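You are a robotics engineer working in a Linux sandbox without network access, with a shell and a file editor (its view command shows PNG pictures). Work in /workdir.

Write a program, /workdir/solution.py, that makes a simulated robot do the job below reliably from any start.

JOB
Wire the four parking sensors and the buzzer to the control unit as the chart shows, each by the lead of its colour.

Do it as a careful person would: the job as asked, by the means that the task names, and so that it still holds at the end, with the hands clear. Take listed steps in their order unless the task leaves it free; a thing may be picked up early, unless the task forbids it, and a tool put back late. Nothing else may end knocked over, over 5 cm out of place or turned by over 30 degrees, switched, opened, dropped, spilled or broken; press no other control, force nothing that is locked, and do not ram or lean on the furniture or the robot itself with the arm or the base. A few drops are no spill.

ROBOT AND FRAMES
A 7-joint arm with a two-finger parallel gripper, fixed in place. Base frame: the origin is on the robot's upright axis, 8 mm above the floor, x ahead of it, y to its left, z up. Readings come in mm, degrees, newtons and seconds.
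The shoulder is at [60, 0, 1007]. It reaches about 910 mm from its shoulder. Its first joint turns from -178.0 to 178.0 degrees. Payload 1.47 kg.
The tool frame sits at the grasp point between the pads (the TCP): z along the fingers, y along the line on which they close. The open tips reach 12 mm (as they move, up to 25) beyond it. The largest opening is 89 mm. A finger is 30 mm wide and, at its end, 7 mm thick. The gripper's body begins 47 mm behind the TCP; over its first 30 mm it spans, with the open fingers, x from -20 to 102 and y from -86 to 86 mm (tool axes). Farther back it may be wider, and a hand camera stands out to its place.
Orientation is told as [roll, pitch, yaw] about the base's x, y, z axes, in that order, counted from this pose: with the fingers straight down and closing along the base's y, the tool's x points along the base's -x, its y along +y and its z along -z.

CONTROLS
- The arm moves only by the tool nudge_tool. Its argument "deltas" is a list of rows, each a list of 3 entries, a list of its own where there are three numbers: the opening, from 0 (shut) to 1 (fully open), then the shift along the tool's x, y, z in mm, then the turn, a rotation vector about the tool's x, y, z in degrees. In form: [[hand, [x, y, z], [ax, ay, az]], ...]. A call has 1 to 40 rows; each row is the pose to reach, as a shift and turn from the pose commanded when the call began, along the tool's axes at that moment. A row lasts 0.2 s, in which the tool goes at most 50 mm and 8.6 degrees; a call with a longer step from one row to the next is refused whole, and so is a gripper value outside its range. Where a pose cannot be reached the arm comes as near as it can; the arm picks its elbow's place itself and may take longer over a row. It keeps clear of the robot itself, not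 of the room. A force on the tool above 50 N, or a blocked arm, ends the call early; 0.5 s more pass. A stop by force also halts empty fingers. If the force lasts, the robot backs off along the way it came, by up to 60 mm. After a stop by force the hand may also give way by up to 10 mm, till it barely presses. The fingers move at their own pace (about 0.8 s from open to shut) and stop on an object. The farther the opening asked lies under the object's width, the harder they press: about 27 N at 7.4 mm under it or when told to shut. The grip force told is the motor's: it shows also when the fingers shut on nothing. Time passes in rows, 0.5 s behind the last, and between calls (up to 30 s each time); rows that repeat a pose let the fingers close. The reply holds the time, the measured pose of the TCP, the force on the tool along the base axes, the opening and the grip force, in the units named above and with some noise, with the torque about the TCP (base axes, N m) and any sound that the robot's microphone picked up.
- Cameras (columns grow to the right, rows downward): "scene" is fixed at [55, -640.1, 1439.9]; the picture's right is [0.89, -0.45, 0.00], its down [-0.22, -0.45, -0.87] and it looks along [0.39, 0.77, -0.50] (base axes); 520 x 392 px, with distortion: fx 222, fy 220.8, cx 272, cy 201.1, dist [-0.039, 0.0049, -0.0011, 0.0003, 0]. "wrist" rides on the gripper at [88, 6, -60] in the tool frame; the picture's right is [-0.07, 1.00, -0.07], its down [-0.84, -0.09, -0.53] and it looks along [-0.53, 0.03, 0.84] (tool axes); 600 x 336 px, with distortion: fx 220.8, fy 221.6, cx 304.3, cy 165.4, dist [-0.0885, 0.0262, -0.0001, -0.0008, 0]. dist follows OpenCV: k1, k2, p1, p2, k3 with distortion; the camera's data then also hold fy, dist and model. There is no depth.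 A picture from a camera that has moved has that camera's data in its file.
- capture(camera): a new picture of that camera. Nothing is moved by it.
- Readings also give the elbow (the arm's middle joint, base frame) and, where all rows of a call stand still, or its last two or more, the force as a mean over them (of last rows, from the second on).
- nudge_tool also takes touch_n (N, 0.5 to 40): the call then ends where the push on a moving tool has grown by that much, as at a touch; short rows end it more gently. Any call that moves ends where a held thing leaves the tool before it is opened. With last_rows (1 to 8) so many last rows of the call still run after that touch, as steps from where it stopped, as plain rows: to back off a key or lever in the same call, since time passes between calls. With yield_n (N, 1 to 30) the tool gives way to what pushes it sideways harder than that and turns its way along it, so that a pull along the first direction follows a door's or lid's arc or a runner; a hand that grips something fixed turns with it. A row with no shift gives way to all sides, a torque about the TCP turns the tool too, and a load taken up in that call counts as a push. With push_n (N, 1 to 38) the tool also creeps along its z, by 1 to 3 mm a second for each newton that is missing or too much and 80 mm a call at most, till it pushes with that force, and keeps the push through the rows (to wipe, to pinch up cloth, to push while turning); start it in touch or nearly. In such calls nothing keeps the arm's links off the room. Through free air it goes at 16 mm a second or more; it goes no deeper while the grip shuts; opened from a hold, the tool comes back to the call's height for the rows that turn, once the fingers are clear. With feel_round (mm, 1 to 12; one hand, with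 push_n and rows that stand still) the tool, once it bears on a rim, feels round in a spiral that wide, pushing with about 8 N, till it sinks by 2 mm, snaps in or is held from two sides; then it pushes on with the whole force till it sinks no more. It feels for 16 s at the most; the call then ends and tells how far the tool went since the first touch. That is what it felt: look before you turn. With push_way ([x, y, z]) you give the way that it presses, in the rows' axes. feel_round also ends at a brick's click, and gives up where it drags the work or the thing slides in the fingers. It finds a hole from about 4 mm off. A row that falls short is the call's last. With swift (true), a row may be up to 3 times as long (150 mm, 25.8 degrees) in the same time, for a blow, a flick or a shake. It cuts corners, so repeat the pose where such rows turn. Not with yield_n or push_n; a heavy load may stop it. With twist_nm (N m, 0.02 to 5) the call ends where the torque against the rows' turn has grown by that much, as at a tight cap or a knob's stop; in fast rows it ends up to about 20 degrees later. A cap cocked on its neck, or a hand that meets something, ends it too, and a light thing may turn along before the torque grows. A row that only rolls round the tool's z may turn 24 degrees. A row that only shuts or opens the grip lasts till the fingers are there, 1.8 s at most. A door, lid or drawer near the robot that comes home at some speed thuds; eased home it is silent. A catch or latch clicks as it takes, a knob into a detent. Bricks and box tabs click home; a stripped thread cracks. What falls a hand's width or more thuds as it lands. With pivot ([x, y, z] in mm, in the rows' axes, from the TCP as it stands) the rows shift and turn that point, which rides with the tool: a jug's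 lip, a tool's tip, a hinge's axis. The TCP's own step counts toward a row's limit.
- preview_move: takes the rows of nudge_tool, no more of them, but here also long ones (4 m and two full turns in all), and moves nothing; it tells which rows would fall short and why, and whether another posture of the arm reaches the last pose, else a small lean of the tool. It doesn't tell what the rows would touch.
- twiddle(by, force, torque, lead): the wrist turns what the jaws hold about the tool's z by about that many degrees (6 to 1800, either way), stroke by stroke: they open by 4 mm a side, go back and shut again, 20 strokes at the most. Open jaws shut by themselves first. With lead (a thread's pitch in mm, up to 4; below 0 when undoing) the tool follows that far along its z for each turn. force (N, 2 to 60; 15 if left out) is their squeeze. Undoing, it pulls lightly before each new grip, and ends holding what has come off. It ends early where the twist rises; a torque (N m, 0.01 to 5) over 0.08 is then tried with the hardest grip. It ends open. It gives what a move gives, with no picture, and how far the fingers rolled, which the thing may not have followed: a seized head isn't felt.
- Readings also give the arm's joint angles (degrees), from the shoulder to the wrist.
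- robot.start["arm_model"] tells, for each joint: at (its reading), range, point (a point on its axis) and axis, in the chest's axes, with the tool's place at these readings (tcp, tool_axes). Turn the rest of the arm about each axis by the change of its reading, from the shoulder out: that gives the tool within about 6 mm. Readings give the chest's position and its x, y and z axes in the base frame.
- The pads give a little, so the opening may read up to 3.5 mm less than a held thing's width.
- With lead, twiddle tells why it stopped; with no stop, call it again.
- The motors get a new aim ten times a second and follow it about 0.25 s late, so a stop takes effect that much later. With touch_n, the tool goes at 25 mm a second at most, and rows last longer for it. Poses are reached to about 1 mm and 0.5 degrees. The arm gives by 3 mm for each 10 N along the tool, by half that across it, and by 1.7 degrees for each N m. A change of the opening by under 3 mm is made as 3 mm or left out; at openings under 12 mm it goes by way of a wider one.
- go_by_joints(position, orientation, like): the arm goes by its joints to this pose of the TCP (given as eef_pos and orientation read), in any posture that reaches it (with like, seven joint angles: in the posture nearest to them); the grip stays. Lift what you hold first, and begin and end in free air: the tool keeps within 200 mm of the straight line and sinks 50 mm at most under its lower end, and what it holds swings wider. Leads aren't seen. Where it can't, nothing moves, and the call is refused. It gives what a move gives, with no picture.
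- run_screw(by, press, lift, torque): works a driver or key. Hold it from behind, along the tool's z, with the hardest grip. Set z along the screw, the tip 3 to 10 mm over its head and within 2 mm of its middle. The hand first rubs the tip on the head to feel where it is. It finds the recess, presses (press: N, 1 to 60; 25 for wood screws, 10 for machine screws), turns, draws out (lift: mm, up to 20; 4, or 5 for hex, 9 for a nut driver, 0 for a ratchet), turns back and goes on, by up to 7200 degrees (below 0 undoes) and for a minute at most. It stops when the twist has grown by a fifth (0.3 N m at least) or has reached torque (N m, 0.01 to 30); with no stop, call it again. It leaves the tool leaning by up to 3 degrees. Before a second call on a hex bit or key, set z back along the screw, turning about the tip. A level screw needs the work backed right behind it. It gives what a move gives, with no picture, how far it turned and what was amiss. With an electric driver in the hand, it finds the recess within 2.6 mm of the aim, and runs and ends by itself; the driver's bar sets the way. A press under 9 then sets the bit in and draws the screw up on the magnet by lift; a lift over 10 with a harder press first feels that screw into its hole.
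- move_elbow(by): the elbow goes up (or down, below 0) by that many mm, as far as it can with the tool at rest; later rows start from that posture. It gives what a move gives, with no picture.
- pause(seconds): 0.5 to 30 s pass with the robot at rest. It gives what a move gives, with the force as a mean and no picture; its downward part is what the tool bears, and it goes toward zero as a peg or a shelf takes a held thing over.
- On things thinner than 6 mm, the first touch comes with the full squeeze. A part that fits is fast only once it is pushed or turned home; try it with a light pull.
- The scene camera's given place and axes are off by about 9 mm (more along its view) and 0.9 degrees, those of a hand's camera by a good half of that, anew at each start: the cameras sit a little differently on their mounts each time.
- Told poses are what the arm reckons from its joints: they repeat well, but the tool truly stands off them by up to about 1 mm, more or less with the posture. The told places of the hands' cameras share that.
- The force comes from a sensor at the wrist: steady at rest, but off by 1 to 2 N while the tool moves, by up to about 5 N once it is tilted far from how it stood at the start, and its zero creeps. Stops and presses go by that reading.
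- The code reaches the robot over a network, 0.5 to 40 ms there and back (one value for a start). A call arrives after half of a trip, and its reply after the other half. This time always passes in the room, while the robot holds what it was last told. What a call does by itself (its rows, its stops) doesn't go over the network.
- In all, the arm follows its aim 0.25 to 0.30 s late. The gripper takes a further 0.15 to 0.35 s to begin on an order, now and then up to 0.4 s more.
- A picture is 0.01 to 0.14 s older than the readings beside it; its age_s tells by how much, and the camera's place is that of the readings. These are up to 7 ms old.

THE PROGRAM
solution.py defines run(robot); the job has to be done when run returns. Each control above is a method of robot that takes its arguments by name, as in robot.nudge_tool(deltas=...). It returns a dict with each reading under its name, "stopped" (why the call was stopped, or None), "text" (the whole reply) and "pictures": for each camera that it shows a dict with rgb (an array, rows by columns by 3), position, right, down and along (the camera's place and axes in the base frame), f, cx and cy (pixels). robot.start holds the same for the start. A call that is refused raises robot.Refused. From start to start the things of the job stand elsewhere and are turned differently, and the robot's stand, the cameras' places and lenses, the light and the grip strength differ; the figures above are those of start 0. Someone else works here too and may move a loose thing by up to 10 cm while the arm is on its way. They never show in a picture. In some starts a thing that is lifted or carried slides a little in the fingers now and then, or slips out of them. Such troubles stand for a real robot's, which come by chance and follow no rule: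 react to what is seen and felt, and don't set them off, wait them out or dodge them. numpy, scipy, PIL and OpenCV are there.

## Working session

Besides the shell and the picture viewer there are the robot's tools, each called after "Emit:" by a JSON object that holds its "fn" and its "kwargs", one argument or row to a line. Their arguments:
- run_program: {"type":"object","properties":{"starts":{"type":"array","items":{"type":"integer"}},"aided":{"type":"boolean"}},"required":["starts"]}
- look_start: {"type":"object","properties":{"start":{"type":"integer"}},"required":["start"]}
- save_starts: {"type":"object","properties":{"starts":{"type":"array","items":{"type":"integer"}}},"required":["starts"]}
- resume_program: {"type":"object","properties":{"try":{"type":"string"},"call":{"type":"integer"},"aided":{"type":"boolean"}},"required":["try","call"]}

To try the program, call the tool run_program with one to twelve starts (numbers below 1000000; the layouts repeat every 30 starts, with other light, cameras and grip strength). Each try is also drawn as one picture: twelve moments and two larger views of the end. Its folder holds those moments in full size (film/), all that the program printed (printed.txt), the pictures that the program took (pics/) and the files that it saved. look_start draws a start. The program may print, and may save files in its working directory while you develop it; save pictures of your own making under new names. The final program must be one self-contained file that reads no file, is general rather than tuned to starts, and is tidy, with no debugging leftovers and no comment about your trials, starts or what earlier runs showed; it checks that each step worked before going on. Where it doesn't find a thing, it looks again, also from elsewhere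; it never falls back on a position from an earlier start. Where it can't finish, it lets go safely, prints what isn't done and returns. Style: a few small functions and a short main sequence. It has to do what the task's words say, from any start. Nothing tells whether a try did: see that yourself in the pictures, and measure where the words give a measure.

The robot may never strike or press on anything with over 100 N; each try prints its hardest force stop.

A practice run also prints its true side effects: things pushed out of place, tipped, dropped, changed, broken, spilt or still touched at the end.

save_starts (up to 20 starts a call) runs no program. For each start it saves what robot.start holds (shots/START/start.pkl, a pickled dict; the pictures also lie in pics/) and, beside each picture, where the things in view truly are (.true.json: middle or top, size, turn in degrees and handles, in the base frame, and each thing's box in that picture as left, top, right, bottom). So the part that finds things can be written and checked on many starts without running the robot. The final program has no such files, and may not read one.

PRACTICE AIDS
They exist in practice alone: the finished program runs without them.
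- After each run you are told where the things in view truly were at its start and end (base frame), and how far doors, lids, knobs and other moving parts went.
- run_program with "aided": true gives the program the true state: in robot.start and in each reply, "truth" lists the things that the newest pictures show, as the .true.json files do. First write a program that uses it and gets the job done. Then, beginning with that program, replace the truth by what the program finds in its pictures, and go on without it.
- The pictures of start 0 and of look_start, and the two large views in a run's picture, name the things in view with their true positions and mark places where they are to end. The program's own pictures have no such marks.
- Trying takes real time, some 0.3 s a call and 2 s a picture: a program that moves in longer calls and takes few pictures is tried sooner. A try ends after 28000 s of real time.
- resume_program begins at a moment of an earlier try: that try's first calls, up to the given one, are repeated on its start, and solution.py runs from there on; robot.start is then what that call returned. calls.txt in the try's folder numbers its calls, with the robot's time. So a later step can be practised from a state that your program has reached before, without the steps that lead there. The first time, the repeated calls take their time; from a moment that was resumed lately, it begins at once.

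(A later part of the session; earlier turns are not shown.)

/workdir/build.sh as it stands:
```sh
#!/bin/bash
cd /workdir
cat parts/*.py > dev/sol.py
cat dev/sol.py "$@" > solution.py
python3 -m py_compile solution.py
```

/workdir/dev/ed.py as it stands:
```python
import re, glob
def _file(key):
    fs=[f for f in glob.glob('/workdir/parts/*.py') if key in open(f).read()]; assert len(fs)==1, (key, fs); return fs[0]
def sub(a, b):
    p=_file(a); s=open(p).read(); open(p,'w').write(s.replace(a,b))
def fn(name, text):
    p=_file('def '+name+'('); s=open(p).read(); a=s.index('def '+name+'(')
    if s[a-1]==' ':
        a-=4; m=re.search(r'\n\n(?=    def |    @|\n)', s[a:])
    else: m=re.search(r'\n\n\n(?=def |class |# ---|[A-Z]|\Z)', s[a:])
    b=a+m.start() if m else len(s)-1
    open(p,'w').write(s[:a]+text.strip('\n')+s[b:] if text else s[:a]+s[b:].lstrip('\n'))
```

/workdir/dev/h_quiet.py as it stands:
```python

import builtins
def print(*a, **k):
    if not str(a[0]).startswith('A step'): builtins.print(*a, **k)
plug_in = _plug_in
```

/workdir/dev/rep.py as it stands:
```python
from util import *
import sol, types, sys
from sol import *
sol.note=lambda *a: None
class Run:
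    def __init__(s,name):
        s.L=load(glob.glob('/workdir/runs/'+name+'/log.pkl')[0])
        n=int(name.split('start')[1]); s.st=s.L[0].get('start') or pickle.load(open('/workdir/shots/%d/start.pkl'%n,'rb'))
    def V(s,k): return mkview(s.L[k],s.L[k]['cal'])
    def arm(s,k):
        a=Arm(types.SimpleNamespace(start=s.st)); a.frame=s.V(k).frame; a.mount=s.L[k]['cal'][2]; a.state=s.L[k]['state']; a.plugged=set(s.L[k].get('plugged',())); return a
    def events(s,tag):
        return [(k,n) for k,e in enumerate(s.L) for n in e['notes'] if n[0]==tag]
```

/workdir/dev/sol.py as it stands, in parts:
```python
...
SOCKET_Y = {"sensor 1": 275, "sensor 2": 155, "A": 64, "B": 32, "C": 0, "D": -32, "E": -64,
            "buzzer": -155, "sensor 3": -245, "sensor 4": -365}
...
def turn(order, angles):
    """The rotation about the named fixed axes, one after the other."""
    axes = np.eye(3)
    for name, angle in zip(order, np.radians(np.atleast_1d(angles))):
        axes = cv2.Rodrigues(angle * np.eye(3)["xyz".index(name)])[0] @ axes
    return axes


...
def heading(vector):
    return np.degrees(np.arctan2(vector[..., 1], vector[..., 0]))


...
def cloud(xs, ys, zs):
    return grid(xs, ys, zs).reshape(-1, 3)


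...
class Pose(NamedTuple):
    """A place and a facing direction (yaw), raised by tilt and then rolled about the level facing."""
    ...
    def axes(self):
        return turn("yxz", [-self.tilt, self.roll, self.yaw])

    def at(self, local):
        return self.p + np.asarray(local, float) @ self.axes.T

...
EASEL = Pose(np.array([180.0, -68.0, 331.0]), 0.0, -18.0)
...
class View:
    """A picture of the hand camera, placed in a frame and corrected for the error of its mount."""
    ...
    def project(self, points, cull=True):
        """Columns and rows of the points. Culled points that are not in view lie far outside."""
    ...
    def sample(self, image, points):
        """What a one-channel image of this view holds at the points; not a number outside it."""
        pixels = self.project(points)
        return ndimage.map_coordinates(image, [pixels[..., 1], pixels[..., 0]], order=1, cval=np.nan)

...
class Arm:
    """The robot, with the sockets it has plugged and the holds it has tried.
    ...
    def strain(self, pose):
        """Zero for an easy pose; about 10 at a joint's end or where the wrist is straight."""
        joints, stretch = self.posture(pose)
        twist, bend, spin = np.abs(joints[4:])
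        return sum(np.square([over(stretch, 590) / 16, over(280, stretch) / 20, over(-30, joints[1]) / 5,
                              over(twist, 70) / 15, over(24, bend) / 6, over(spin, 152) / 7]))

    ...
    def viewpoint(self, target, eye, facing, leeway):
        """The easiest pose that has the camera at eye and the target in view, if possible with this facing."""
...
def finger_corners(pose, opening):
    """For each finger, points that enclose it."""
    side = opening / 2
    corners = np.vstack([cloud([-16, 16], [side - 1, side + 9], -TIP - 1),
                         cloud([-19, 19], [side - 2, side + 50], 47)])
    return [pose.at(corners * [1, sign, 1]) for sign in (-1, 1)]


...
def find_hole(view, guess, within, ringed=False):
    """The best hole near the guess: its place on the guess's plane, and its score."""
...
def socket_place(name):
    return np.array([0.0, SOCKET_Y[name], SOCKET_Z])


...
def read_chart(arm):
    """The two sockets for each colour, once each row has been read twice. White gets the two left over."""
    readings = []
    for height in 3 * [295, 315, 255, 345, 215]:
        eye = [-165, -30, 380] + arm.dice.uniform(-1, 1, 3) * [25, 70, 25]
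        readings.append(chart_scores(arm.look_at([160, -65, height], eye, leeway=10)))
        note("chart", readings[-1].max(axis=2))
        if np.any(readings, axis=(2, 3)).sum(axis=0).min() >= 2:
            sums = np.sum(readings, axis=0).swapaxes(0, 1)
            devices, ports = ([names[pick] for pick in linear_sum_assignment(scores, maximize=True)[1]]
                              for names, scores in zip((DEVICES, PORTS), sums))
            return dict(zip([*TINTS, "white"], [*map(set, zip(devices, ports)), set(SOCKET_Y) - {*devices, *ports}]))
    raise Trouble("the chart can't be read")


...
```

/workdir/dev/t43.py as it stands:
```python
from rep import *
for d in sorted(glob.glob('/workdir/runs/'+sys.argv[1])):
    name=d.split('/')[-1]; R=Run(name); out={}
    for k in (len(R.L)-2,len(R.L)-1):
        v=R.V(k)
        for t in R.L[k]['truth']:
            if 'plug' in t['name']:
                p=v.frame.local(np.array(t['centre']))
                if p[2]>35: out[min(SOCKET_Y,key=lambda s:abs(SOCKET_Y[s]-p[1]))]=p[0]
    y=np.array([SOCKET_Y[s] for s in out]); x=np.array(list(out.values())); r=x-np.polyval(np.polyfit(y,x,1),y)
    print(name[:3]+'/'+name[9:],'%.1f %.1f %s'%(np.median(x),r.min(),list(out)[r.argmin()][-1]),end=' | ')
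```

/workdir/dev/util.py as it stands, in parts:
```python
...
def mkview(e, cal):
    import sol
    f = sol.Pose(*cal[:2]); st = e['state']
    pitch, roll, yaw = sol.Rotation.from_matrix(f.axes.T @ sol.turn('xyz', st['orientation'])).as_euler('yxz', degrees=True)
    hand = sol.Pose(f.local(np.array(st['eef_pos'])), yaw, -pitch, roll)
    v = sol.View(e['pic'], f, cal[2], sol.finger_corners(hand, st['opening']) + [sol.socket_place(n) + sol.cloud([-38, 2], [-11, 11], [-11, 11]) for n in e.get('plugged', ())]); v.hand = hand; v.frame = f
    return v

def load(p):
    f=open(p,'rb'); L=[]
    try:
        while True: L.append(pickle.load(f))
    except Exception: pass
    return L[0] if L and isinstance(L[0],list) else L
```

View /workdir/v/a.png

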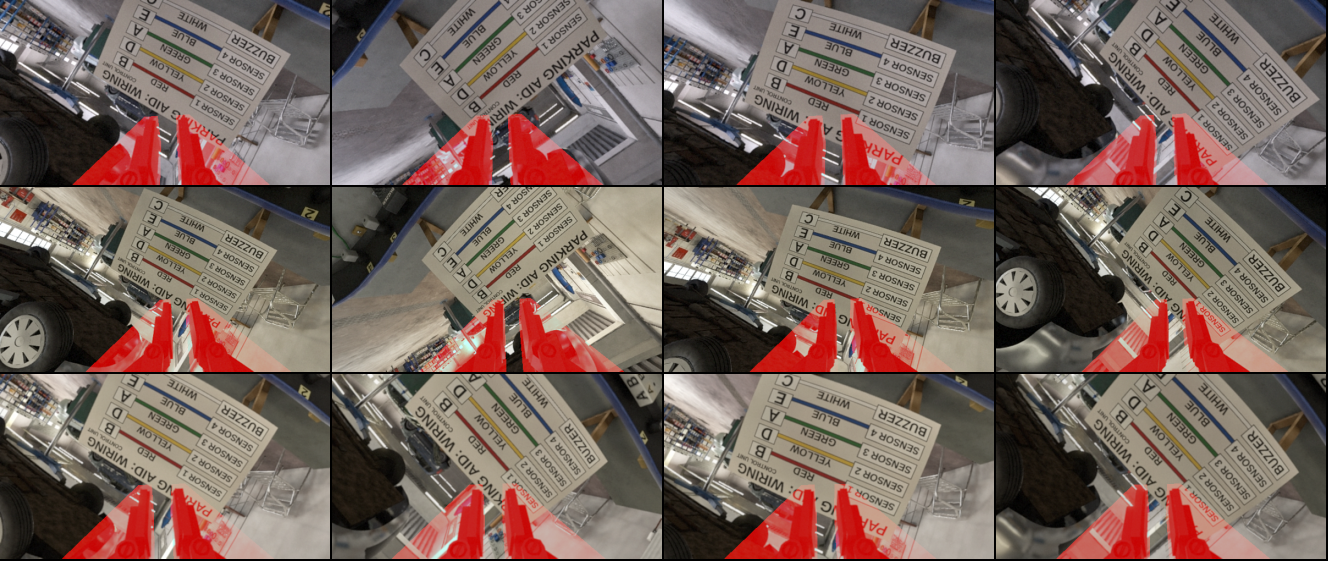

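```bash
cd /workdir/dev; cat > t56.py <<'EOF'
import sys; from util import *
import sol; from sol import *
from multiprocessing import Pool
cv2.setNumThreads(1)
R=pickle.load(open('cal2.pkl','rb')); F={r['s']%30:Pose(*r['frame']) for r in R}; F[26]=Pose(np.array([713.2,41.7,734.9]),4.6); del R
class Rb: pass
def job(a):
    s,cfg=a
    rb=Rb(); rb.start=pickle.load(open('../shots/%d/start.pkl'%s,'rb')); arm=Arm(rb)
    p0=rb.start['pictures']['wrist']; h0=arm.pose
    ax=h0.axes.T@np.array([p0[k] for k in ('right','down','along')]).T
    arm.frame=F[s%30]; ok=[]; st=[]
    hs,eye0,jit,lee=cfg
    for z in hs*2:
        eye=eye0+arm.dice.uniform(-1,1,3)*jit
        h=arm.viewpoint([160,-65,z],eye,0,lee); st.append(arm.strain(h))
        A=arm.frame.axes@h.axes@ax
        p=dict(p0,position=arm.frame.at(h.at(arm.camera)),right=A[:,0],down=A[:,1],along=A[:,2])
        v=View(p,arm.frame,np.zeros(6),finger_corners(h,17))
        ok.append([np.isfinite(v.sample(v.hidden,EASEL.at(cloud(0,300-np.arange(301-116,301+136,6),60-np.arange(r-26,r+13,6))))).all() for r in (60,104,147,191,235)])
    ok=np.array(ok); c=ok[:,:4].cumsum(0).min(1)
    return [*ok.mean(0),(c<2).sum()+1,max(st)]
if __name__=='__main__':
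    for cfg in eval(sys.argv[1]):
        with Pool(2) as P: o=np.array(P.map(job,[(s,cfg) for s in range(40)]))
        print(cfg,'\n  mean',o.mean(0).round(2),'min',o[:,:5].min(0).round(2),'views',np.sort(o[:,5])[-8:],'strain %.1f'%o[:,6].max())
EOF
time python3 t56.py "[([295,315,255,345,215],[-165,-30,380],[25,70,25],10),([300,350,260,380,220],[-165,-30,380],[25,70,25],10),([300,350,260,380,220],[-165,-30,380],[25,70,25],5),([300,350,260,380,220],[-140,-65,450],[25,100,25],10),([300,350,260,380,220],[-200,-65,380],[25,100,25],7),([300,350,260,380,220],[-190,-65,320],[25,100,25],7)]"
```

```text
([295, 315, 255, 345, 215], [-165, -30, 380], [25, 70, 25], 10) 
  mean [0.4  0.79 0.94 0.8  0.62 3.52 4.37] min [0.1 0.5 0.7 0.4 0.2] views [ 4.  6.  7.  7.  7.  9.  9. 11.] strain 13.9
([300, 350, 260, 380, 220], [-165, -30, 380], [25, 70, 25], 10) 
  mean [0.37 0.69 0.78 0.78 0.65 3.9  6.8 ] min [0.1 0.4 0.6 0.5 0.3] views [ 7.  9.  9.  9.  9.  9.  9. 11.] strain 14.1
([300, 350, 260, 380, 220], [-165, -30, 380], [25, 70, 25], 5) 
  mean [0.39 0.72 0.77 0.76 0.63 2.75 7.48] min [0.2 0.4 0.6 0.5 0.3] views [3. 3. 3. 3. 3. 4. 7. 9.] strain 19.9
([300, 350, 260, 380, 220], [-140, -65, 450], [25, 100, 25], 10) 
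  mean [0.7  0.9  0.88 0.74 0.56 2.55 8.06] min [0.5 0.7 0.6 0.5 0.4] views [3. 3. 3. 3. 5. 5. 5. 5.] strain 15.6
([300, 350, 260, 380, 220], [-200, -65, 380], [25, 100, 25], 7) 
  mean [0.52 0.76 0.82 0.74 0.66 4.3  9.73] min [0.1 0.5 0.5 0.4 0.3] views [ 6.  6.  7.  7.  7.  7.  9. 11.] strain 22.5
([300, 350, 260, 380, 220], [-190, -65, 320], [25, 100, 25], 7) 
  mean [ 0.34  0.41  0.52  0.6   0.59  5.68 13.22] min [0.  0.1 0.3 0.4 0.3] views [ 8.  8. 11. 11. 11. 11. 11. 11.] strain 24.3
real	1m28.010s
user	2m51.299s
sys	0m0.360s
```

```bash
cd /workdir/dev; python3 t56.py "[([300,320,260,350,220],[-120,-65,480],[25,100,25],12),([300,320,260,350,220],[-90,-65,520],[25,100,25],15),([300,320,260,350,220],[-120,-65,480],[25,100,25],20),([300,320,260,350,220],[-110,-65,510],[25,70,25],12)]"
```

```text
([300, 320, 260, 350, 220], [-120, -65, 480], [25, 100, 25], 12) 
  mean [0.7  0.92 0.96 0.89 0.7  2.7  5.28] min [0.5 0.7 0.8 0.6 0.2] views [4. 4. 4. 4. 4. 4. 4. 4.] strain 15.5
([300, 320, 260, 350, 220], [-90, -65, 520], [25, 100, 25], 15) 
  mean [0.72 0.91 0.91 0.78 0.62 3.3  3.55] min [0.3 0.7 0.5 0.1 0. ] views [ 4.  4.  4.  4.  4.  8. 10. 11.] strain 9.1
([300, 320, 260, 350, 220], [-120, -65, 480], [25, 100, 25], 20) 
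  mean [0.68 0.85 0.89 0.83 0.66 2.62 2.68] min [0.4 0.6 0.6 0.6 0.4] views [3. 3. 3. 4. 4. 4. 4. 4.] strain 15.8
([300, 320, 260, 350, 220], [-110, -65, 510], [25, 70, 25], 12) 
  mean [0.73 0.96 0.98 0.9  0.74 2.7  3.65] min [0.5 0.8 0.8 0.5 0.1] views [4. 4. 4. 4. 4. 4. 4. 5.] strain 8.4
```

```bash
cd /workdir/dev; python3 - <<'EOF'
from ed import *
sub('[295, 315, 255, 345, 215]','[300, 320, 260, 350, 220]')
sub('eye = [-165, -30, 380] +','eye = [-110, -65, 495] +')
sub('height], eye, leeway=10)','height], eye, leeway=15)')
EOF
cd ..; ./build.sh dev/h_log.py dev/h_quiet.py
```

```text
(no output)
```

Emit:
{"fn": "run_program", "kwargs": {
  "starts": [324,306,322,127],
  "aided": true
}}

```text
start 324: the program ran to its end; ended at 2134 s after 1141 calls; force stops 0; side effects: none; picture: runs/043_start324/film.png
truly, at the start (base frame, mm): red lead middle [408.0, 307.0, 753.0]; red plug middle [476.0, 166.0, 756.0], turned -142.0 degrees; red plug middle [550.0, 214.0, 756.0], turned -155.0 degrees; yellow lead middle [340.0, 441.0, 751.0]; yellow plug middle [450.0, 302.0, 756.0], turned 134.0 degrees; yellow plug middle [466.0, 403.0, 756.0], turned -18.0 degrees; green lead middle [727.0, 45.0, 751.0]; green plug middle [618.0, 116.0, 756.0], turned -10.0 degrees; green plug middle [614.0, 169.0, 756.0], turned 24.0 degrees; blue lead middle [508.0, -85.0, 750.0]; blue plug middle [481.0, 75.0, 756.0], turned -17.0 degrees; blue plug middle [539.0, 66.0, 756.0], turned -13.0 degrees; white lead middle [179.0, 328.0, 751.0]; white plug middle [332.0, 198.0, 756.0], turned -159.0 degrees; white plug middle [278.0, 309.0, 756.0], turned -47.0 degrees
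truly, at the end (base frame, mm): red lead middle [352.0, 376.0, 766.0]; red plug middle [359.0, 525.0, 793.0], turned 130.0 degrees; red plug middle [511.0, 335.0, 793.0], turned 130.0 degrees; yellow lead middle [428.0, 236.0, 766.0]; yellow plug middle [551.0, 286.0, 793.0], turned 128.0 degrees; yellow plug middle [434.0, 431.0, 793.0], turned -50.0 degrees; green lead middle [509.0, 158.0, 767.0]; green plug middle [685.0, 120.0, 793.0], turned -51.0 degrees; green plug middle [491.0, 360.0, 793.0], turned -46.0 degrees; blue lead middle [554.0, 67.0, 765.0]; blue plug middle [572.0, 261.0, 793.0], turned 122.0 degrees; blue plug middle [761.0, 27.0, 793.0], turned -50.0 degrees; white lead middle [460.0, 190.0, 765.0]; white plug middle [629.0, 190.0, 793.0], turned -51.0 degrees; white plug middle [531.0, 311.0, 793.0], turned 128.0 degrees
clock 2133 {'CONNECT': 27, 'MISS': 2, 'pinch': 15, 'lay': 9, 'TROUBLE': 12} 2117 s 153 cpu 232 MB

start 306: the program ran to its end; ended at 1280 s after 726 calls; force stops 0; side effects: none; picture: runs/043_start306/film.png
truly, at the start (base frame, mm): red lead middle [688.0, 92.0, 740.0]; red plug middle [570.0, 10.0, 745.0], turned -171.0 degrees; red plug middle [597.0, -51.0, 745.0], turned -116.0 degrees; yellow lead middle [639.0, -127.0, 740.0]; yellow plug middle [470.0, -191.0, 745.0], turned -3.0 degrees; yellow plug middle [528.0, -181.0, 745.0], turned -95.0 degrees; green lead middle [399.0, -374.0, 740.0]; green plug middle [524.0, -260.0, 745.0], turned 20.0 degrees; green plug middle [533.0, -307.0, 745.0], turned -164.0 degrees; blue lead middle [280.0, -386.0, 740.0]; blue plug middle [355.0, -258.0, 745.0], turned -61.0 degrees; blue plug middle [390.0, -261.0, 745.0], turned -46.0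 degrees; white lead middle [469.0, -9.0, 740.0]; white plug middle [375.0, -102.0, 745.0], turned -152.0 degrees; white plug middle [431.0, -174.0, 745.0], turned -97.0 degrees
truly, at the end (base frame, mm): red lead middle [621.0, -17.0, 753.0]; red plug middle [796.0, -6.0, 783.0], turned -131.0 degrees; red plug middle [639.0, -191.0, 783.0], turned -177.0 degrees; yellow lead middle [659.0, -93.0, 756.0]; yellow plug middle [597.0, -239.0, 783.0], turned 27.0 degrees; yellow plug middle [718.0, -98.0, 783.0], turned 50.0 degrees; green lead middle [483.0, -209.0, 757.0]; green plug middle [659.0, -167.0, 783.0], turned -141.0 degrees; green plug middle [459.0, -401.0, 783.0], turned 44.0 degrees; blue lead middle [387.0, -291.0, 756.0]; blue plug middle [381.0, -493.0, 783.0], turned 46.0 degrees; blue plug middle [576.0, -264.0, 783.0], turned -131.0 degrees; white lead middle [459.0, -169.0, 754.0]; white plug middle [517.0, -333.0, 783.0], turned 33.0 degrees; white plug middle [618.0, -215.0, 783.0], turned 131.0 degrees
clock 1279 {'CONNECT': 13, 'pinch': 2, 'lay': 2, 'TROUBLE': 1} 1253 s 71 cpu 228 MB

start 322: the program ran to its end; ended at 1353 s after 750 calls; force stops 0; side effects: none; picture: runs/043_start322/film.png
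truly, at the start (base frame, mm): red lead middle [623.0, 78.0, 737.0]; red plug middle [524.0, -48.0, 742.0], turned 68.0 degrees; red plug middle [561.0, -69.0, 742.0], turned -58.0 degrees; yellow lead middle [628.0, -120.0, 738.0]; yellow plug middle [493.0, -201.0, 742.0], turned -58.0 degrees; yellow plug middle [517.0, -221.0, 742.0], turned -81.0 degrees; green lead middle [296.0, -412.0, 737.0]; green plug middle [381.0, -262.0, 742.0], turned 106.0 degrees; green plug middle [406.0, -340.0, 742.0], turned -164.0 degrees; blue lead middle [261.0, -286.0, 739.0]; blue plug middle [356.0, -155.0, 743.0], turned -115.0 degrees; blue plug middle [348.0, -213.0, 742.0], turned -3.0 degrees; white lead middle [593.0, -30.0, 740.0]; white plug middle [437.0, -23.0, 742.0], turned 120.0 degrees; white plug middle [442.0, -65.0, 742.0], turned 113.0 degrees
truly, at the end (base frame, mm): red lead middle [582.0, -71.0, 753.0]; red plug middle [588.0, -225.0, 779.0], turned 179.0 degrees; red plug middle [773.0, -68.0, 779.0], turned 46.0 degrees; yellow lead middle [524.0, -98.0, 751.0]; yellow plug middle [681.0, -146.0, 779.0], turned 97.0 degrees; yellow plug middle [539.0, -267.0, 779.0], turned 34.0 degrees; green lead middle [433.0, -227.0, 751.0]; green plug middle [612.0, -205.0, 779.0], turned -152.0 degrees; green plug middle [376.0, -404.0, 779.0], turned 42.0 degrees; blue lead middle [312.0, -281.0, 751.0]; blue plug middle [514.0, -287.0, 779.0], turned 40.0 degrees; blue plug middle [285.0, -482.0, 779.0], turned 41.0 degrees; white lead middle [529.0, -178.0, 759.0]; white plug middle [564.0, -246.0, 779.0], turned 41.0 degrees; white plug middle [445.0, -346.0, 779.0], turned 40.0 degrees
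clock 1352 {'CONNECT': 14, 'pinch': 4, 'lay': 4} 1347 s 81 cpu 230 MB

start 127: the program ran to its end; ended at 1198 s after 672 calls; force stops 0; side effects: none; picture: runs/043_start127/film.png
truly, at the start (base frame, mm): red lead middle [348.0, 482.0, 739.0]; yellow lead middle [442.0, 440.0, 756.0]; yellow plug middle [452.0, 285.0, 744.0], turned 150.0 degrees; yellow plug middle [492.0, 297.0, 744.0], turned 97.0 degrees; green lead middle [691.0, 95.0, 739.0]; green plug middle [545.0, 142.0, 744.0], turned -45.0 degrees; green plug middle [551.0, 185.0, 744.0], turned 147.0 degrees; blue lead middle [467.0, 6.0, 739.0]; blue plug middle [402.0, 154.0, 744.0], turned -178.0 degrees; blue plug middle [443.0, 161.0, 744.0], turned -39.0 degrees; white lead middle [240.0, 337.0, 739.0]; white plug middle [307.0, 213.0, 744.0], turned -103.0 degrees; white plug middle [347.0, 204.0, 744.0], turned 160.0 degrees
truly, at the end (base frame, mm): red lead middle [341.0, 471.0, 752.0]; red plug middle [351.0, 560.0, 781.0], turned 129.0 degrees; red plug middle [502.0, 371.0, 781.0], turned 132.0 degrees; yellow lead middle [370.0, 396.0, 757.0]; yellow plug middle [426.0, 467.0, 781.0], turned 129.0 degrees; yellow plug middle [543.0, 321.0, 781.0], turned 129.0 degrees; green lead middle [491.0, 203.0, 754.0]; green plug middle [676.0, 155.0, 781.0], turned -53.0 degrees; green plug middle [483.0, 395.0, 781.0], turned 128.0 degrees; blue lead middle [551.0, 95.0, 752.0]; blue plug middle [563.0, 296.0, 781.0], turned 129.0 degrees; blue plug middle [752.0, 62.0, 781.0], turned 87.0 degrees; white lead middle [460.0, 191.0, 754.0]; white plug middle [523.0, 346.0, 781.0], turned 129.0 degrees; white plug middle [620.0, 225.0, 781.0], turned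 -104.0 degrees
clock 1196 {'CONNECT': 11, 'pinch': 1, 'lay': 1} 1144 s 61 cpu 230 MB
```

```bash
cd /workdir/dev; python3 t43.py '043_start*'; grep -E "CONNECT|TROUBLE|MISS| hold |width| lay " ../runs/043_start324/log.txt | cut -c1-170; grep -c chart ../runs/043*/log.txt
```

```text
043/127 -13.0 -0.6 B | 043/306 -13.6 -0.3 D | 043/322 -13.2 -0.5 E | 043/324 -13.6 -0.5 B |  104 #16 c69 CONNECT red sensor 1 [-144.0 -74.0 0.0] <[-148.0 -76.3 8.5] [-85.2 1.2 0.0]>
 104 #16 c69 hold 0.63 (<[-148.8 -67.0 29.3] [-85.2 13.2 0.0]> 27 15.00) [4.3 0.0 -22.3]
 111 #17 c73 hold 0.63 (<[-148.6 -67.2 29.3] [-85.3 13.3 0.0]> 27 15.00) [4.4 -0.0 -22.2]
 149 #17 c87 MISS
 196 #22 c119 CONNECT yellow sensor 2 [4.0 120.0 0.0] <[-4.9 111.5 7.6] [-112.6 0.0 0.0]>
 196 #22 c119 hold inf None None
 196 #22 c119 hold 19.20 (<[-124.0 250.0 25.5] [130.0 0.0 0.0]> 13.00 4) [280.0 0.0 0.0]
 216 #22 c127 lay <[-290.0 -194.5 70.0] [50.0 0.3 0.0]> [-110.0 20.0 71.5]
 279 #27 c148 CONNECT green sensor 3 [-68.0 -204.0 0.0] <[-70.6 -207.7 7.4] [46.3 -0.1 0.0]>
 279 #27 c148 hold 0.50 (<[-76.7 -214.1 29.1] [46.3 11.9 0.0]> 27 15.00) [4.2 0.0 -23.1]
 286 #28 c152 hold 0.43 (<[-77.2 -214.1 29.3] [46.2 13.5 0.0]> 27 15.00) [4.2 0.0 -22.7]
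 347 #33 c186 CONNECT blue sensor 4 [-158.0 -194.0 0.0] <[-162.7 -195.8 3.9] [71.9 0.2 0.0]>
 347 #33 c186 hold 3.41 (<[-164.8 -202.1 28.0] [71.9 6.2 0.0]> 27 15.00) [4.0 0.0 -24.6]
 355 #34 c190 hold 2.84 (<[-164.8 -202.0 28.1] [71.8 6.7 0.0]> 27 15.00) [4.0 0.0 -24.2]
 421 #39 c224 CONNECT red B [-30.0 0.0 0.0] <[-32.5 -4.6 2.6] [-87.5 0.6 0.0]>
 421 #39 c224 hold 333.26 (<[-32.9 4.5 29.2] [-87.5 12.6 0.0]> 22 15.00) [3.1 -0.0 -27.9]
 421 #39 c224 hold 10.67 (<[-38.4 -5.9 29.3] [14.5 14.0 -0.6]> 42 28.00) [-0.6 0.0 -27.4]
 442 #39 c232 lay <[-85.7 -1.2 70.0] [14.9 13.5 0.0]> [-80.1 0.3 43.2]
 485 #44 c254 CONNECT red B [-86.0 -4.0 0.0] <[-90.2 -7.5 6.1] [-122.0 0.2 0.0]>
 485 #44 c254 hold 2.14 (<[-86.7 -1.9 28.0] [-122.0 6.2 0.0]> 27 15.00) [4.2 0.0 -22.4]
 490 #45 c258 hold 2.14 (<[-87.0 -2.0 28.0] [-122.0 6.4 0.0]> 27 15.00) [4.3 0.0 -21.9]
 559 #50 c292 CONNECT yellow sensor 2 [-150.0 148.0 0.0] <[-152.0 144.9 10.7] [50.1 3.6 0.0]>
 559 #50 c292 hold 5.63 (<[-158.5 137.2 29.6] [50.1 15.6 0.0]> 22 15.00) [4.6 -0.0 -20.9]
 569 #51 c296 hold 5.32 (<[-161.3 134.5 30.6] [49.5 27.1 0.0]> 27 15.00) [4.0 0.0 -23.3]
 636 #56 c333 CONNECT green A [-34.0 -160.0 0.0] <[-38.5 -164.9 4.0] [109.9 0.6 0.0]>
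 636 #56 c333 hold 330.87 (<[-36.2 -171.3 28.1] [109.9 6.6 0.0]> 22 15.00) [4.0 0.0 -24.7]
 636 #56 c333 hold 2.00 (<[-47.9 -168.6 29.3] [19.9 24.0 0.6]> 42 28.00) [-1.0 -0.0 -27.3]
 656 #56 c342 width 37.30
 658 #56 c343 TROUBLE the fingers did not get it
 694 #61 c362 CONNECT yellow D [-140.0 -100.0 0.0] <[-142.9 -101.1 8.6] [-14.1 0.8 0.0]>
 694 #61 c362 hold 8.18 (<[-150.3 -102.7 29.7] [-14.1 6.8 9.0]> 27 15.00) [4.3 0.0 -22.0]
 700 #62 c366 hold 8.18 (<[-150.7 -102.9 30.0] [-14.1 8.4 9.0]> 27 15.00) [4.2 -0.0 -22.1]
 724 #62 c377 MISS
 768 #67 c406 CONNECT blue E [-188.0 -156.0 0.0] <[-190.6 -158.8 5.5] [41.4 -0.0 0.0]>
 768 #67 c406 hold 1.30 (<[-195.5 -163.1 27.9] [41.4 6.0 0.0]> 27 15.00) [4.2 0.0 -23.0]
 776 #68 c410 hold 1.29 (<[-195.7 -162.8 28.0] [41.0 6.1 0.0]> 27 15.00) [4.2 0.0 -22.6]
 842 #73 c445 CONNECT white C [-204.0 154.0 0.0] <[-205.5 151.4 8.5] [-101.6 0.4 0.0]>
 842 #73 c445 hold 1.24 (<[-203.7 160.2 29.1] [-101.6 12.4 0.0]> 27 15.00) [4.4 0.0 -22.1]
 848 #74 c449 hold 1.24 (<[-203.9 160.2 29.2] [-101.5 12.7 0.0]> 27 15.00) [4.5 0.0 -21.6]
 917 #79 c484 CONNECT green A [-34.0 -162.0 0.0] <[-37.2 -165.9 3.8] [103.8 0.9 0.0]>
 917 #79 c484 hold 335.68 (<[-35.6 -172.6 28.1] [103.8 6.9 0.0]> 22 15.00) [3.9 0.0 -25.0]
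 917 #79 c484 hold 10.35 (<[-43.4 -167.8 30.7] [13.8 24.0 0.9]> 42 28.00) [-5.0 -0.0 -27.3]
 938 #79 c493 width 37.00
 940 #79 c494 TROUBLE the fingers did not get it
 975 #84 c513 CONNECT green A [-34.0 -160.0 0.0] <[-36.5 -164.5 3.2] [101.8 1.1 0.0]>
 975 #84 c513 hold 339.22 (<[-35.1 -171.4 28.2] [101.8 7.1 0.0]> 22 15.00) [3.9 -0.0 -25.6]
 975 #84 c513 hold 17.56 (<[-44.4 -166.7 29.3] [11.8 19.0 1.1]> 42 28.00) [-0.8 -0.0 -27.4]
 996 #84 c522 width 37.00
 998 #84 c523 TROUBLE the fingers did not get it
1033 #89 c542 CONNECT green A [-34.0 -158.0 0.0] <[-36.6 -163.6 3.0] [100.4 0.9 0.0]>
1033 #89 c542 hold 333.94 (<[-35.4 -170.4 28.1] [100.4 6.9 0.0]> 22 15.00) [3.9 -0.0 -25.7]
1033 #89 c542 hold 21.19 (<[-64.0 -256.0 25.5] [40.0 0.0 0.0]> 13.00 4) [102.0 0.0 0.0]
1052 #89 c549 lay <[-175.8 -214.9 70.0] [20.0 -0.0 0.0]> [-80.0 -180.0 70.0]
1056 #89 c550 TROUBLE stopped in row 2: the force on the tool changed by as much as was asked; the commanded pose now lies on the row's line, as far along as the tool got
1091 #94 c571 CONNECT green A [-32.0 -160.0 0.0] <[-36.9 -163.7 3.9] [100.5 1.1 0.0]>
1091 #94 c571 hold 330.64 (<[-35.6 -170.6 28.2] [100.5 7.1 0.0]> 22 15.00) [3.9 -0.0 -24.9]
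1091 #94 c571 hold 22.19 (<[-72.0 -274.0 25.5] [70.0 0.0 0.0]> 13.00 4) [114.0 0.0 0.0]
1109 #94 c578 lay <[-143.4 -287.2 70.0] [49.9 -0.0 0.0]> [-70.0 -200.0 70.0]
1113 #94 c579 TROUBLE stopped in row 3: the force on the tool changed by as much as was asked; the commanded pose now lies on the row's line, as far along as the tool got
1149 #99 c600 CONNECT green A [-32.0 -160.0 0.0] <[-36.7 -163.9 3.8] [100.2 1.1 0.0]>
1149 #99 c600 hold 331.84 (<[-35.5 -170.8 28.2] [100.2 7.1 0.0]> 22 15.00) [3.9 0.0 -25.0]
1149 #99 c600 hold 21.79 (<[-54.0 -278.0 25.5] [80.0 0.0 0.0]> 13.00 4) [118.0 0.0 0.0]
1167 #99 c608 width 0.00
1168 #99 c609 TROUBLE the fingers did not get it
1204 #104 c628 CONNECT white buzzer [-208.0 2.0 0.0] <[-211.8 0.4 9.9] [-32.8 -6.5 0.0]>
1204 #104 c628 hold 3.39 (<[-215.4 2.7 29.8] [-32.8 -0.5 0.0]> 27 15.00) [4.5 -0.0 -19.9]
1213 #105 c632 hold 2.91 (<[-215.6 2.9 30.2] [-33.1 1.1 0.0]> 27 15.00) [4.5 0.0 -19.9]
1286 #110 c667 CONNECT green A [-32.0 -174.0 0.0] <[-36.6 -163.7 3.5] [99.8 1.4 0.0]>
1286 #110 c667 hold inf None None
1286 #110 c667 hold 22.16 (<[-76.0 -294.0 25.5] [90.0 0.0 0.0]> 13.00 4) [120.0 0.0 0.0]
1302 #110 c674 lay <[-147.3 -301.8 70.0] [49.9 0.1 0.0]> [-70.0 -210.0 70.2]
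1308 #110 c675 TROUBLE stopped in row 5: the force on the tool changed by as much as was asked; the commanded pose now lies on the row's line, as far along as the tool go
1343 #115 c696 CONNECT green A [-36.0 -152.0 0.0] <[-36.7 -164.2 3.0] [100.2 0.5 0.0]>
1343 #115 c696 hold inf None None
1343 #115 c696 hold 19.16 (<[-88.0 -400.0 25.5] [90.0 0.0 0.0]> 13.00 4) [248.0 0.0 0.0]
1359 #115 c702 lay <[-154.8 -443.0 70.0] [70.0 -0.4 0.0]> [-70.0 -210.0 68.3]
1366 #115 c703 TROUBLE stopped in row 5: the force on the tool changed by as much as was asked; the commanded pose now lies on the row's line, as far along as the tool go
1403 #120 c724 CONNECT green A [-42.0 -206.0 0.0] <[-46.1 -208.5 4.6] [80.4 0.2 0.0]>
1403 #120 c724 hold 41.32 (<[-51.1 -214.4 29.5] [80.4 6.2 -9.0]> 22 15.00) [3.9 0.0 -25.8]
1403 #120 c724 hold 5.06 (<[-52.1 -207.6 31.4] [-9.6 14.0 0.2]> 42 28.00) [-0.6 -0.0 -27.4]
1423 #120 c732 width 37.00
1425 #120 c733 TROUBLE the fingers did not get it
1460 #125 c752 CONNECT green A [-42.0 -204.0 0.0] <[-45.4 -207.0 4.5] [81.1 0.2 0.0]>
1460 #125 c752 hold 50.63 (<[-46.8 -215.9 32.6] [81.1 12.2 0.0]> 27 15.00) [2.8 0.0 -29.4]
1460 #125 c752 hold 7.56 (<[-70.0 -318.0 25.5] [90.0 0.0 0.0]> 13.00 4) [114.0 0.0 0.0]
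1477 #125 c760 lay <[-162.8 -327.7 70.0] [50.3 -0.2 0.0]> [-90.0 -240.0 69.6]
1522 #130 c781 CONNECT green A [-66.0 -246.0 0.0] <[-69.0 -250.2 8.0] [68.2 -0.8 0.0]>
1522 #130 c781 hold 6.53 (<[-72.9 -260.1 29.8] [68.2 17.2 0.0]> 27 15.00) [3.8 -0.0 -24.0]
1528 #131 c785 hold 4.52 (<[-73.0 -259.7 29.8] [68.4 16.7 0.0]> 27 15.00) [4.0 0.0 -23.4]
1536 #131 c789 TROUBLE something is in the hand's way
1570 #136 c808 CONNECT green A [-64.0 -246.0 0.0] <[-67.6 -249.6 7.5] [69.8 -0.4 0.0]>
1570 #136 c808 hold 12.94 (<[-70.6 -257.8 29.0] [69.8 11.6 0.0]> 27 15.00) [4.2 -0.0 -22.8]
1570 #136 c808 hold 8.19 (<[-96.0 -308.0 25.5] [50.0 0.0 0.0]> 13.00 4) [62.0 0.0 0.0]
1585 #136 c814 lay <[-171.1 -260.8 70.0] [10.0 -0.1 0.0]> [-110.0 -250.0 69.9]
1634 #141 c837 CONNECT green A [-6.0 -284.0 0.0] <[-11.4 -286.5 7.1] [3.1 -0.2 0.0]>
1634 #141 c837 hold 29.91 (<[-22.3 -287.1 29.9] [3.1 17.8 0.0]> 22 15.00) [3.4 -0.0 -25.0]
1634 #141 c837 hold 8.52 (<[-37.5 -288.0 27.9] [0.0 12.0 0.0]> 13.00 4) [38.0 0.0 0.0]
1653 #141 c844 TROUBLE something is in the hand's way
1690 #146 c865 CONNECT green A [2.0 -286.0 0.0] <[-8.9 -289.1 7.6] [1.6 -0.3 0.0]>
1690 #146 c865 hold 51.81 (<[-19.8 -289.4 29.9] [1.6 17.7 0.0]> 22 15.00) [3.6 -0.0 -24.6]
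1690 #146 c865 hold 12.40 (<[-58.0 -290.0 25.5] [0.0 0.0 0.0]> 13.00 4) [60.0 0.0 0.0]
1709 #146 c873 lay <[-116.4 -350.5 70.0] [20.0 -0.2 0.0]> [-60.0 -330.0 69.8]
1753 #151 c894 CONNECT green A [-48.0 -336.0 0.0] <[-51.0 -339.7 9.3] [20.2 -9.6 0.0]>
1753 #151 c894 hold 5.28 (<[-56.1 -341.6 30.6] [20.2 2.4 0.0]> 22 15.00) [4.5 -0.0 -21.5]
1761 #152 c898 hold 3.31 (<[-56.8 -341.5 28.1] [20.0 3.7 0.0]> 22 15.00) [5.1 -0.0 -18.8]
1795 #152 c905 TROUBLE stopped in row 18: the force on the tool changed by as much as was asked; the commanded pose now lies on the row's line, as far along as the tool g
1835 #157 c927 CONNECT green A [-44.0 74.0 0.0] <[-46.6 69.7 10.5] [13.0 -7.9 0.0]>
1835 #157 c927 hold 6.48 (<[-51.5 65.0 32.6] [13.0 4.1 9.0]> 27 15.00) [4.2 -0.0 -22.7]
1847 #158 c932 hold 6.61 (<[-51.5 65.5 32.5] [12.7 3.8 9.0]> 27 15.00) [4.4 0.0 -22.2]
../runs/043_start127/log.txt:4
../runs/043_start306/log.txt:2
../runs/043_start322/log.txt:2
../runs/043_start324/log.txt:2
```

```bash
cd /workdir/dev; cat > t57.py <<'EOF'
import sys; from util import *
import sol; from sol import *
np.set_printoptions(suppress=True,linewidth=200,precision=2)
def data(run):
    L=load('/workdir/runs/%s/log.pkl'%run); st=L[0]['start']; cal=L[-1]['cal']; f=Pose(*cal[:2]); D=[]
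    for k,e in enumerate(L[:110]):
        if k<2: continue
        v=mkview(e,cal); P=[];U=[]
        for name in SOCKET_Y:
            if name=='buzzer' or name in e['plugged']: continue
            w=socket_place(name)-v.p
            if w[0]/np.linalg.norm(w)<0.42 or np.linalg.norm(w)>330: continue
            pl,sc=find_hole(v,socket_place(name),7)
            if sc>0.93: P.append(socket_place(name)); U.append(v.project(pl))
        if P:
            m=st['arm_model']; q=e['state']['joint angles']; Rm=np.eye(3); t=np.zeros(3); ax=[];pt=[]
            for j in range(7):
                a=np.array(m['axis'][j],float); a/=np.linalg.norm(a); p=np.array(m['point'][j],float)
                ax.append(Rm@a); pt.append(Rm@p+t+st['chest position'])
                S=Rotation.from_rotvec(a*(q[j]-m['at'][j]),degrees=True).as_matrix()
                t=t+Rm@(p-S@p); Rm=Rm@S
            D.append(dict(k=k,pic={a:b for a,b in e['pic'].items() if a!='rgb'},P=np.array(P),U=np.array(U),ax=np.array(ax),pt=np.array(pt),q=np.array(q),tcp=np.array(e['state']['eef_pos'])))
    return D,f,cal[2]
def fit(D,f0,mount,model,freez=False,val=None):
    n={'none':0,'joints':5,'rot':3,'rotc':3,'off':1,'lin':9,'qlin':21}[model]
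    def errs(v,D):
        fr=Pose(f0.p+v[:3]*[1,1,freez],f0.yaw+v[3]); x=v[10:]; out=[]
        for d in D:
            p=np.array(d['pic']['position']); A=np.array([d['pic'][k] for k in ('right','down','along')]); w=np.zeros(3); dp=np.zeros(3)
            if model=='joints':
                W=d['ax'][1:6]*np.radians(x)[:,None]; w=W.sum(0); dp=np.cross(W,p-d['pt'][1:6]).sum(0); dt=np.cross(W,d['tcp']-d['pt'][1:6]).sum(0)
            if model=='rot': w=np.radians(x); dp=np.cross(w,p-d['tcp'])
            if model=='rotc': w=np.radians(x)
            if model=='off': dp=x[0]*Z
            if model=='lin': dp=x.reshape(3,3)@(d['tcp']-f0.at([-130,0,25]))/100
            if model=='qlin': dp=x.reshape(3,7)@(d['q']-D[0]['q'])/60
            A=A+np.cross(w,A)
            out.append((View(dict(d['pic'],position=p+dp,right=A[0],down=A[1],along=A[2]),fr,v[4:10]).project(d['P'])-d['U']).ravel())
        return np.concatenate(out)
    ft=least_squares(lambda v:np.r_[errs(v,D),v[4:10]/[10,10,12,1.2,1.2,1.2],v[10:]*.05],np.r_[np.full(4,.5),mount,np.zeros(n)])
    return abs(errs(ft.x,D)).mean(),ft.x
if __name__=='__main__':
  for run in sys.argv[1:]:
    D,f,m=data(run); print(run,len(D))
    for model,fz in (('none',0),('none',1),('joints',0),('joints',1),('rot',0),('rot',1),('rotc',0),('lin',0),('lin',1),('qlin',1)):
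        e,x=fit(D,f,m,model,fz); print(model,fz,'%.2f'%e,x[:4],x[4:10],x[10:19])
EOF
python3 t57.py 043_start324 043_start127
```

```text
043_start324 28
none 0 0.85 [ -0.27  -0.86 -20.84  -0.22] [ 1.49  2.37  4.02  0.53  0.02 -0.44] []
none 1 0.50 [ 0.69  0.09 -3.72 -0.23] [ 0.97 -0.88  6.33  0.17  0.05 -0.34] []
joints 0 0.14 [ -0.26   0.9  -38.18  -0.1 ] [ 1.59  0.23  4.19 -0.   -0.06 -0.31] [ 0.08  0.15 -0.29 -0.16  0.33]
joints 1 0.14 [-0.26  0.8  -0.38 -0.11] [ 1.57  0.2   4.23 -0.   -0.06 -0.31] [ 0.12  0.14 -0.29 -0.16  0.32]
rot 0 0.76 [  1.33  -0.16 -66.96  -0.27] [ 1.15  1.39  4.88  0.41  0.04 -0.33] [ 0.28 -0.64 -0.01]
rot 1 0.44 [ 0.45 -0.32 -4.21 -0.2 ] [ 1.31 -0.96  6.26  0.15 -0.04 -0.17] [-0.28  0.07  0.18]
rotc 0 0.58 [ 2.05  1.13 98.13 -0.26] [ 1.06  0.63  5.69  0.38 -0.07 -0.26] [ 0.49 -0.76  0.22]
lin 0 0.55 [ -1.36  -2.38 -43.71  -0.47] [ 1.14 -0.32  5.9   0.2   0.   -0.23] [-0.23  0.39 -1.57  0.05  0.1  -1.83 -0.33 -0.14  2.67]
lin 1 0.38 [ 0.2  -0.62 -3.9  -0.44] [ 0.95 -1.04  6.78  0.11  0.02 -0.23] [-0.82 -0.21 -0.21 -0.67 -0.59 -0.23  0.44  0.68 -0.28]
qlin 1 0.19 [ 0.95 -1.21 -2.96 -0.28] [ 1.22 -1.01  5.88  0.04  0.01 -0.42] [ 0.78  4.36  0.87  4.56 -0.5   1.77 -0.04  0.81  4.1 ]
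043_start127 25
none 0 0.25 [ 0.39  0.43 12.28 -0.04] [ 1.49 -1.09 -0.88 -0.07 -0.01 -0.1 ] []
none 1 0.23 [ 0.45  0.62 -0.49 -0.04] [ 1.53 -1.46 -0.55 -0.1  -0.01 -0.09] []
joints 0 0.14 [ -0.23   1.36 -11.33   0.09] [ 2.05 -1.32 -0.79 -0.09 -0.1  -0.05] [-0.08  0.11  0.06 -0.1  -0.  ]
joints 1 0.10 [ 0.06  0.4  -1.26 -0.02] [ 2.07 -1.29 -0.78 -0.09 -0.09 -0.07] [ 0.07  0.01  0.02 -0.07 -0.01]
rot 0 0.20 [ 0.62  0.57  5.18 -0.  ] [ 1.64 -1.19 -0.73 -0.05 -0.04 -0.03] [ 0.01 -0.16  0.08]
rot 1 0.19 [ 0.41  0.62 -0.6   0.  ] [ 1.81 -1.33 -0.61 -0.05 -0.07 -0.  ] [-0.06 -0.04  0.12]
rotc 0 0.19 [  0.78   0.85 -11.19   0.  ] [ 1.53 -1.42 -0.58 -0.08 -0.05 -0.03] [ 0.06 -0.19  0.11]
lin 0 0.18 [  0.87   0.35 -20.72  -0.17] [ 1.66 -1.25 -0.86 -0.07 -0.05 -0.02] [-0.02  0.27  0.37  0.02  0.12 -0.11 -0.15  0.01  0.28]
lin 1 0.18 [ 0.88  0.45 -0.38 -0.18] [ 1.74 -1.22 -0.78 -0.05 -0.06 -0.02] [-0.08  0.25  0.39 -0.05  0.07 -0.03 -0.07  0.07 -0.01]
qlin 1 0.09 [ 0.51  0.82 -0.53 -0.08] [ 1.85 -1.64 -0.48 -0.14 -0.03 -0.08] [ 0.78 -1.15  2.04 -0.55  0.14  0.99  0.08 -0.38 -0.26]
```

```bash
cd /workdir/dev; cat > t58.py <<'EOF'
from t57 import *
def fit2(D,f0,mount,model,pr):
    n={'none':0,'joints':5,'jrot':5,'droop':1,'d2':3}[model]
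    def errs(v,D):
        fr=Pose(f0.p+v[:3]*[1,1,0],f0.yaw+v[3]); x=v[10:]; out=[]
        for d in D:
            p=np.array(d['pic']['position']); A=np.array([d['pic'][k] for k in ('right','down','along')]); w=np.zeros(3); dp=np.zeros(3)
            if model=='joints':
                W=d['ax'][1:6]*np.radians(x)[:,None]; w=W.sum(0); dp=np.cross(W,p-d['pt'][1:6]).sum(0)
            if model=='jrot': w=(d['ax'][1:6]*np.radians(x)[:,None]).sum(0); dp=np.cross(w,p-d['tcp'])
            if model=='d2': w=(d['ax'][3:6]*np.radians(x)[:,None]).sum(0); dp=np.cross(w,p-d['tcp'])
            if model=='droop': w=np.radians(x[0])*(turn('z',heading(d['tcp']-[60,0,0]))@Y); dp=np.cross(w,p-d['tcp'])
            A=A+np.cross(w,A)
            out.append((View(dict(d['pic'],position=p+dp,right=A[0],down=A[1],along=A[2]),fr,v[4:10]).project(d['P'])-d['U']).ravel())
        return np.concatenate(out)
    ft=least_squares(lambda v:np.r_[errs(v,D[:6]),v[:10]/[99,99,99,99,10,10,12,1.2,1.2,1.2],v[10:]/pr],np.r_[np.full(4,.5),mount,np.zeros(n)])
    return abs(errs(ft.x,D[:6])).mean(),abs(errs(ft.x,D[6:])).mean(),ft.x
for run in sys.argv[1:]:
    D,f,m=data(run); print(run,len(D))
    for model in ('none','joints','jrot','d2','droop'):
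        e,e2,x=fit2(D,f,m,model,1.0); print('  ',model,'%.2f %.2f'%(e,e2),x[:4],x[4:10],x[10:19])
EOF
python3 t58.py 043_start324 043_start127 043_start322 043_start306
```

```text
043_start324 28
   none 0.81 1.61 [-0.07  0.3  -0.   -0.08] [ 1.4   5.81  4.88  1.19  0.16 -0.49] []
   joints 0.07 0.30 [ 0.58 -0.31 -0.   -0.26] [ 1.4  -0.08  3.77 -0.12 -0.01 -0.34] [ 0.17 -0.   -0.37 -0.11  0.37]
   jrot 0.18 0.52 [ 0.25 -0.64 -0.   -0.15] [ 1.44 -0.19  4.02 -0.24 -0.04 -0.4 ] [-0.65  0.11 -0.22 -0.    0.79]
   d2 0.21 0.41 [-0.03 -0.91 -0.   -0.17] [ 1.33 -0.19  3.94 -0.25  0.   -0.34] [-0.78 -0.14  0.82]
   droop 0.82 1.60 [-0.74 -0.1  -0.   -0.06] [ 1.66  5.45  4.75  1.07  0.13 -0.53] [0.29]
043_start127 25
   none 0.28 0.85 [ 0.08 -0.01  0.   -0.04] [ 1.71 -1.88 -1.78 -0.26 -0.07 -0.18] []
   joints 0.08 0.35 [-1.05  1.4  -0.    0.13] [ 2.12 -1.22 -1.16 -0.13 -0.07 -0.13] [-0.08  0.15  0.11 -0.06 -0.01]
   jrot 0.13 0.50 [-0.43  0.57 -0.    0.01] [ 3.27 -1.4  -1.48 -0.19 -0.41 -0.09] [0.03 0.35 0.14 0.01 0.02]
   d2 0.19 0.51 [-0.18 -0.04 -0.   -0.09] [ 2.21 -1.63 -1.49 -0.21 -0.17  0.17] [ 0.16 -0.3   0.05]
   droop 0.27 0.87 [ 0.56  0.4   0.   -0.04] [ 1.63 -1.62 -1.62 -0.17 -0.05 -0.18] [-0.22]
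043_start322 26
   none 0.28 0.58 [-0.02 -0.06 -0.   -0.03] [ 7.31  0.13 -4.75 -0.12 -0.22 -0.08] []
   joints 0.05 0.39 [-0.98 -0.49 -0.   -0.04] [ 5.76  1.13 -5.45 -0.01  0.1   0.06] [ 0.13 -0.05 -0.11  0.05  0.18]
   jrot 0.07 0.29 [-0.58 -0.37 -0.   -0.04] [ 5.39  0.68 -4.69  0.02  0.19  0.05] [-0.03 -0.13 -0.12  0.03  0.32]
   d2 0.07 0.27 [-0.57 -0.15 -0.   -0.02] [ 5.68  0.7  -4.74  0.01  0.12  0.06] [-0.1   0.07  0.33]
   droop 0.27 0.64 [-0.27  0.04  0.   -0.04] [ 7.14  0.21 -4.77 -0.12 -0.2  -0.01] [0.12]
043_start306 37
   none 0.13 0.41 [ 0.04  0.04 -0.    0.02] [-1.05  3.84 15.98 -0.53  0.16  0.05] []
   joints 0.09 0.40 [-0.37  0.01  0.   -0.02] [-0.6   4.04 15.9  -0.51  0.06  0.06] [-0.01 -0.02  0.05 -0.01 -0.03]
   jrot 0.09 0.42 [-0.13  0.4  -0.    0.03] [-0.36  3.96 15.94 -0.53 -0.02  0.1 ] [-0.06  0.11  0.27  0.02 -0.11]
   d2 0.10 0.34 [-0.22  0.1  -0.   -0.01] [-0.72  4.05 16.03 -0.5   0.05  0.14] [ 0.2  -0.04 -0.11]
   droop 0.13 0.39 [-0.12  0.11 -0.    0.01] [-1.12  3.87 15.92 -0.53  0.17  0.09] [0.07]
```

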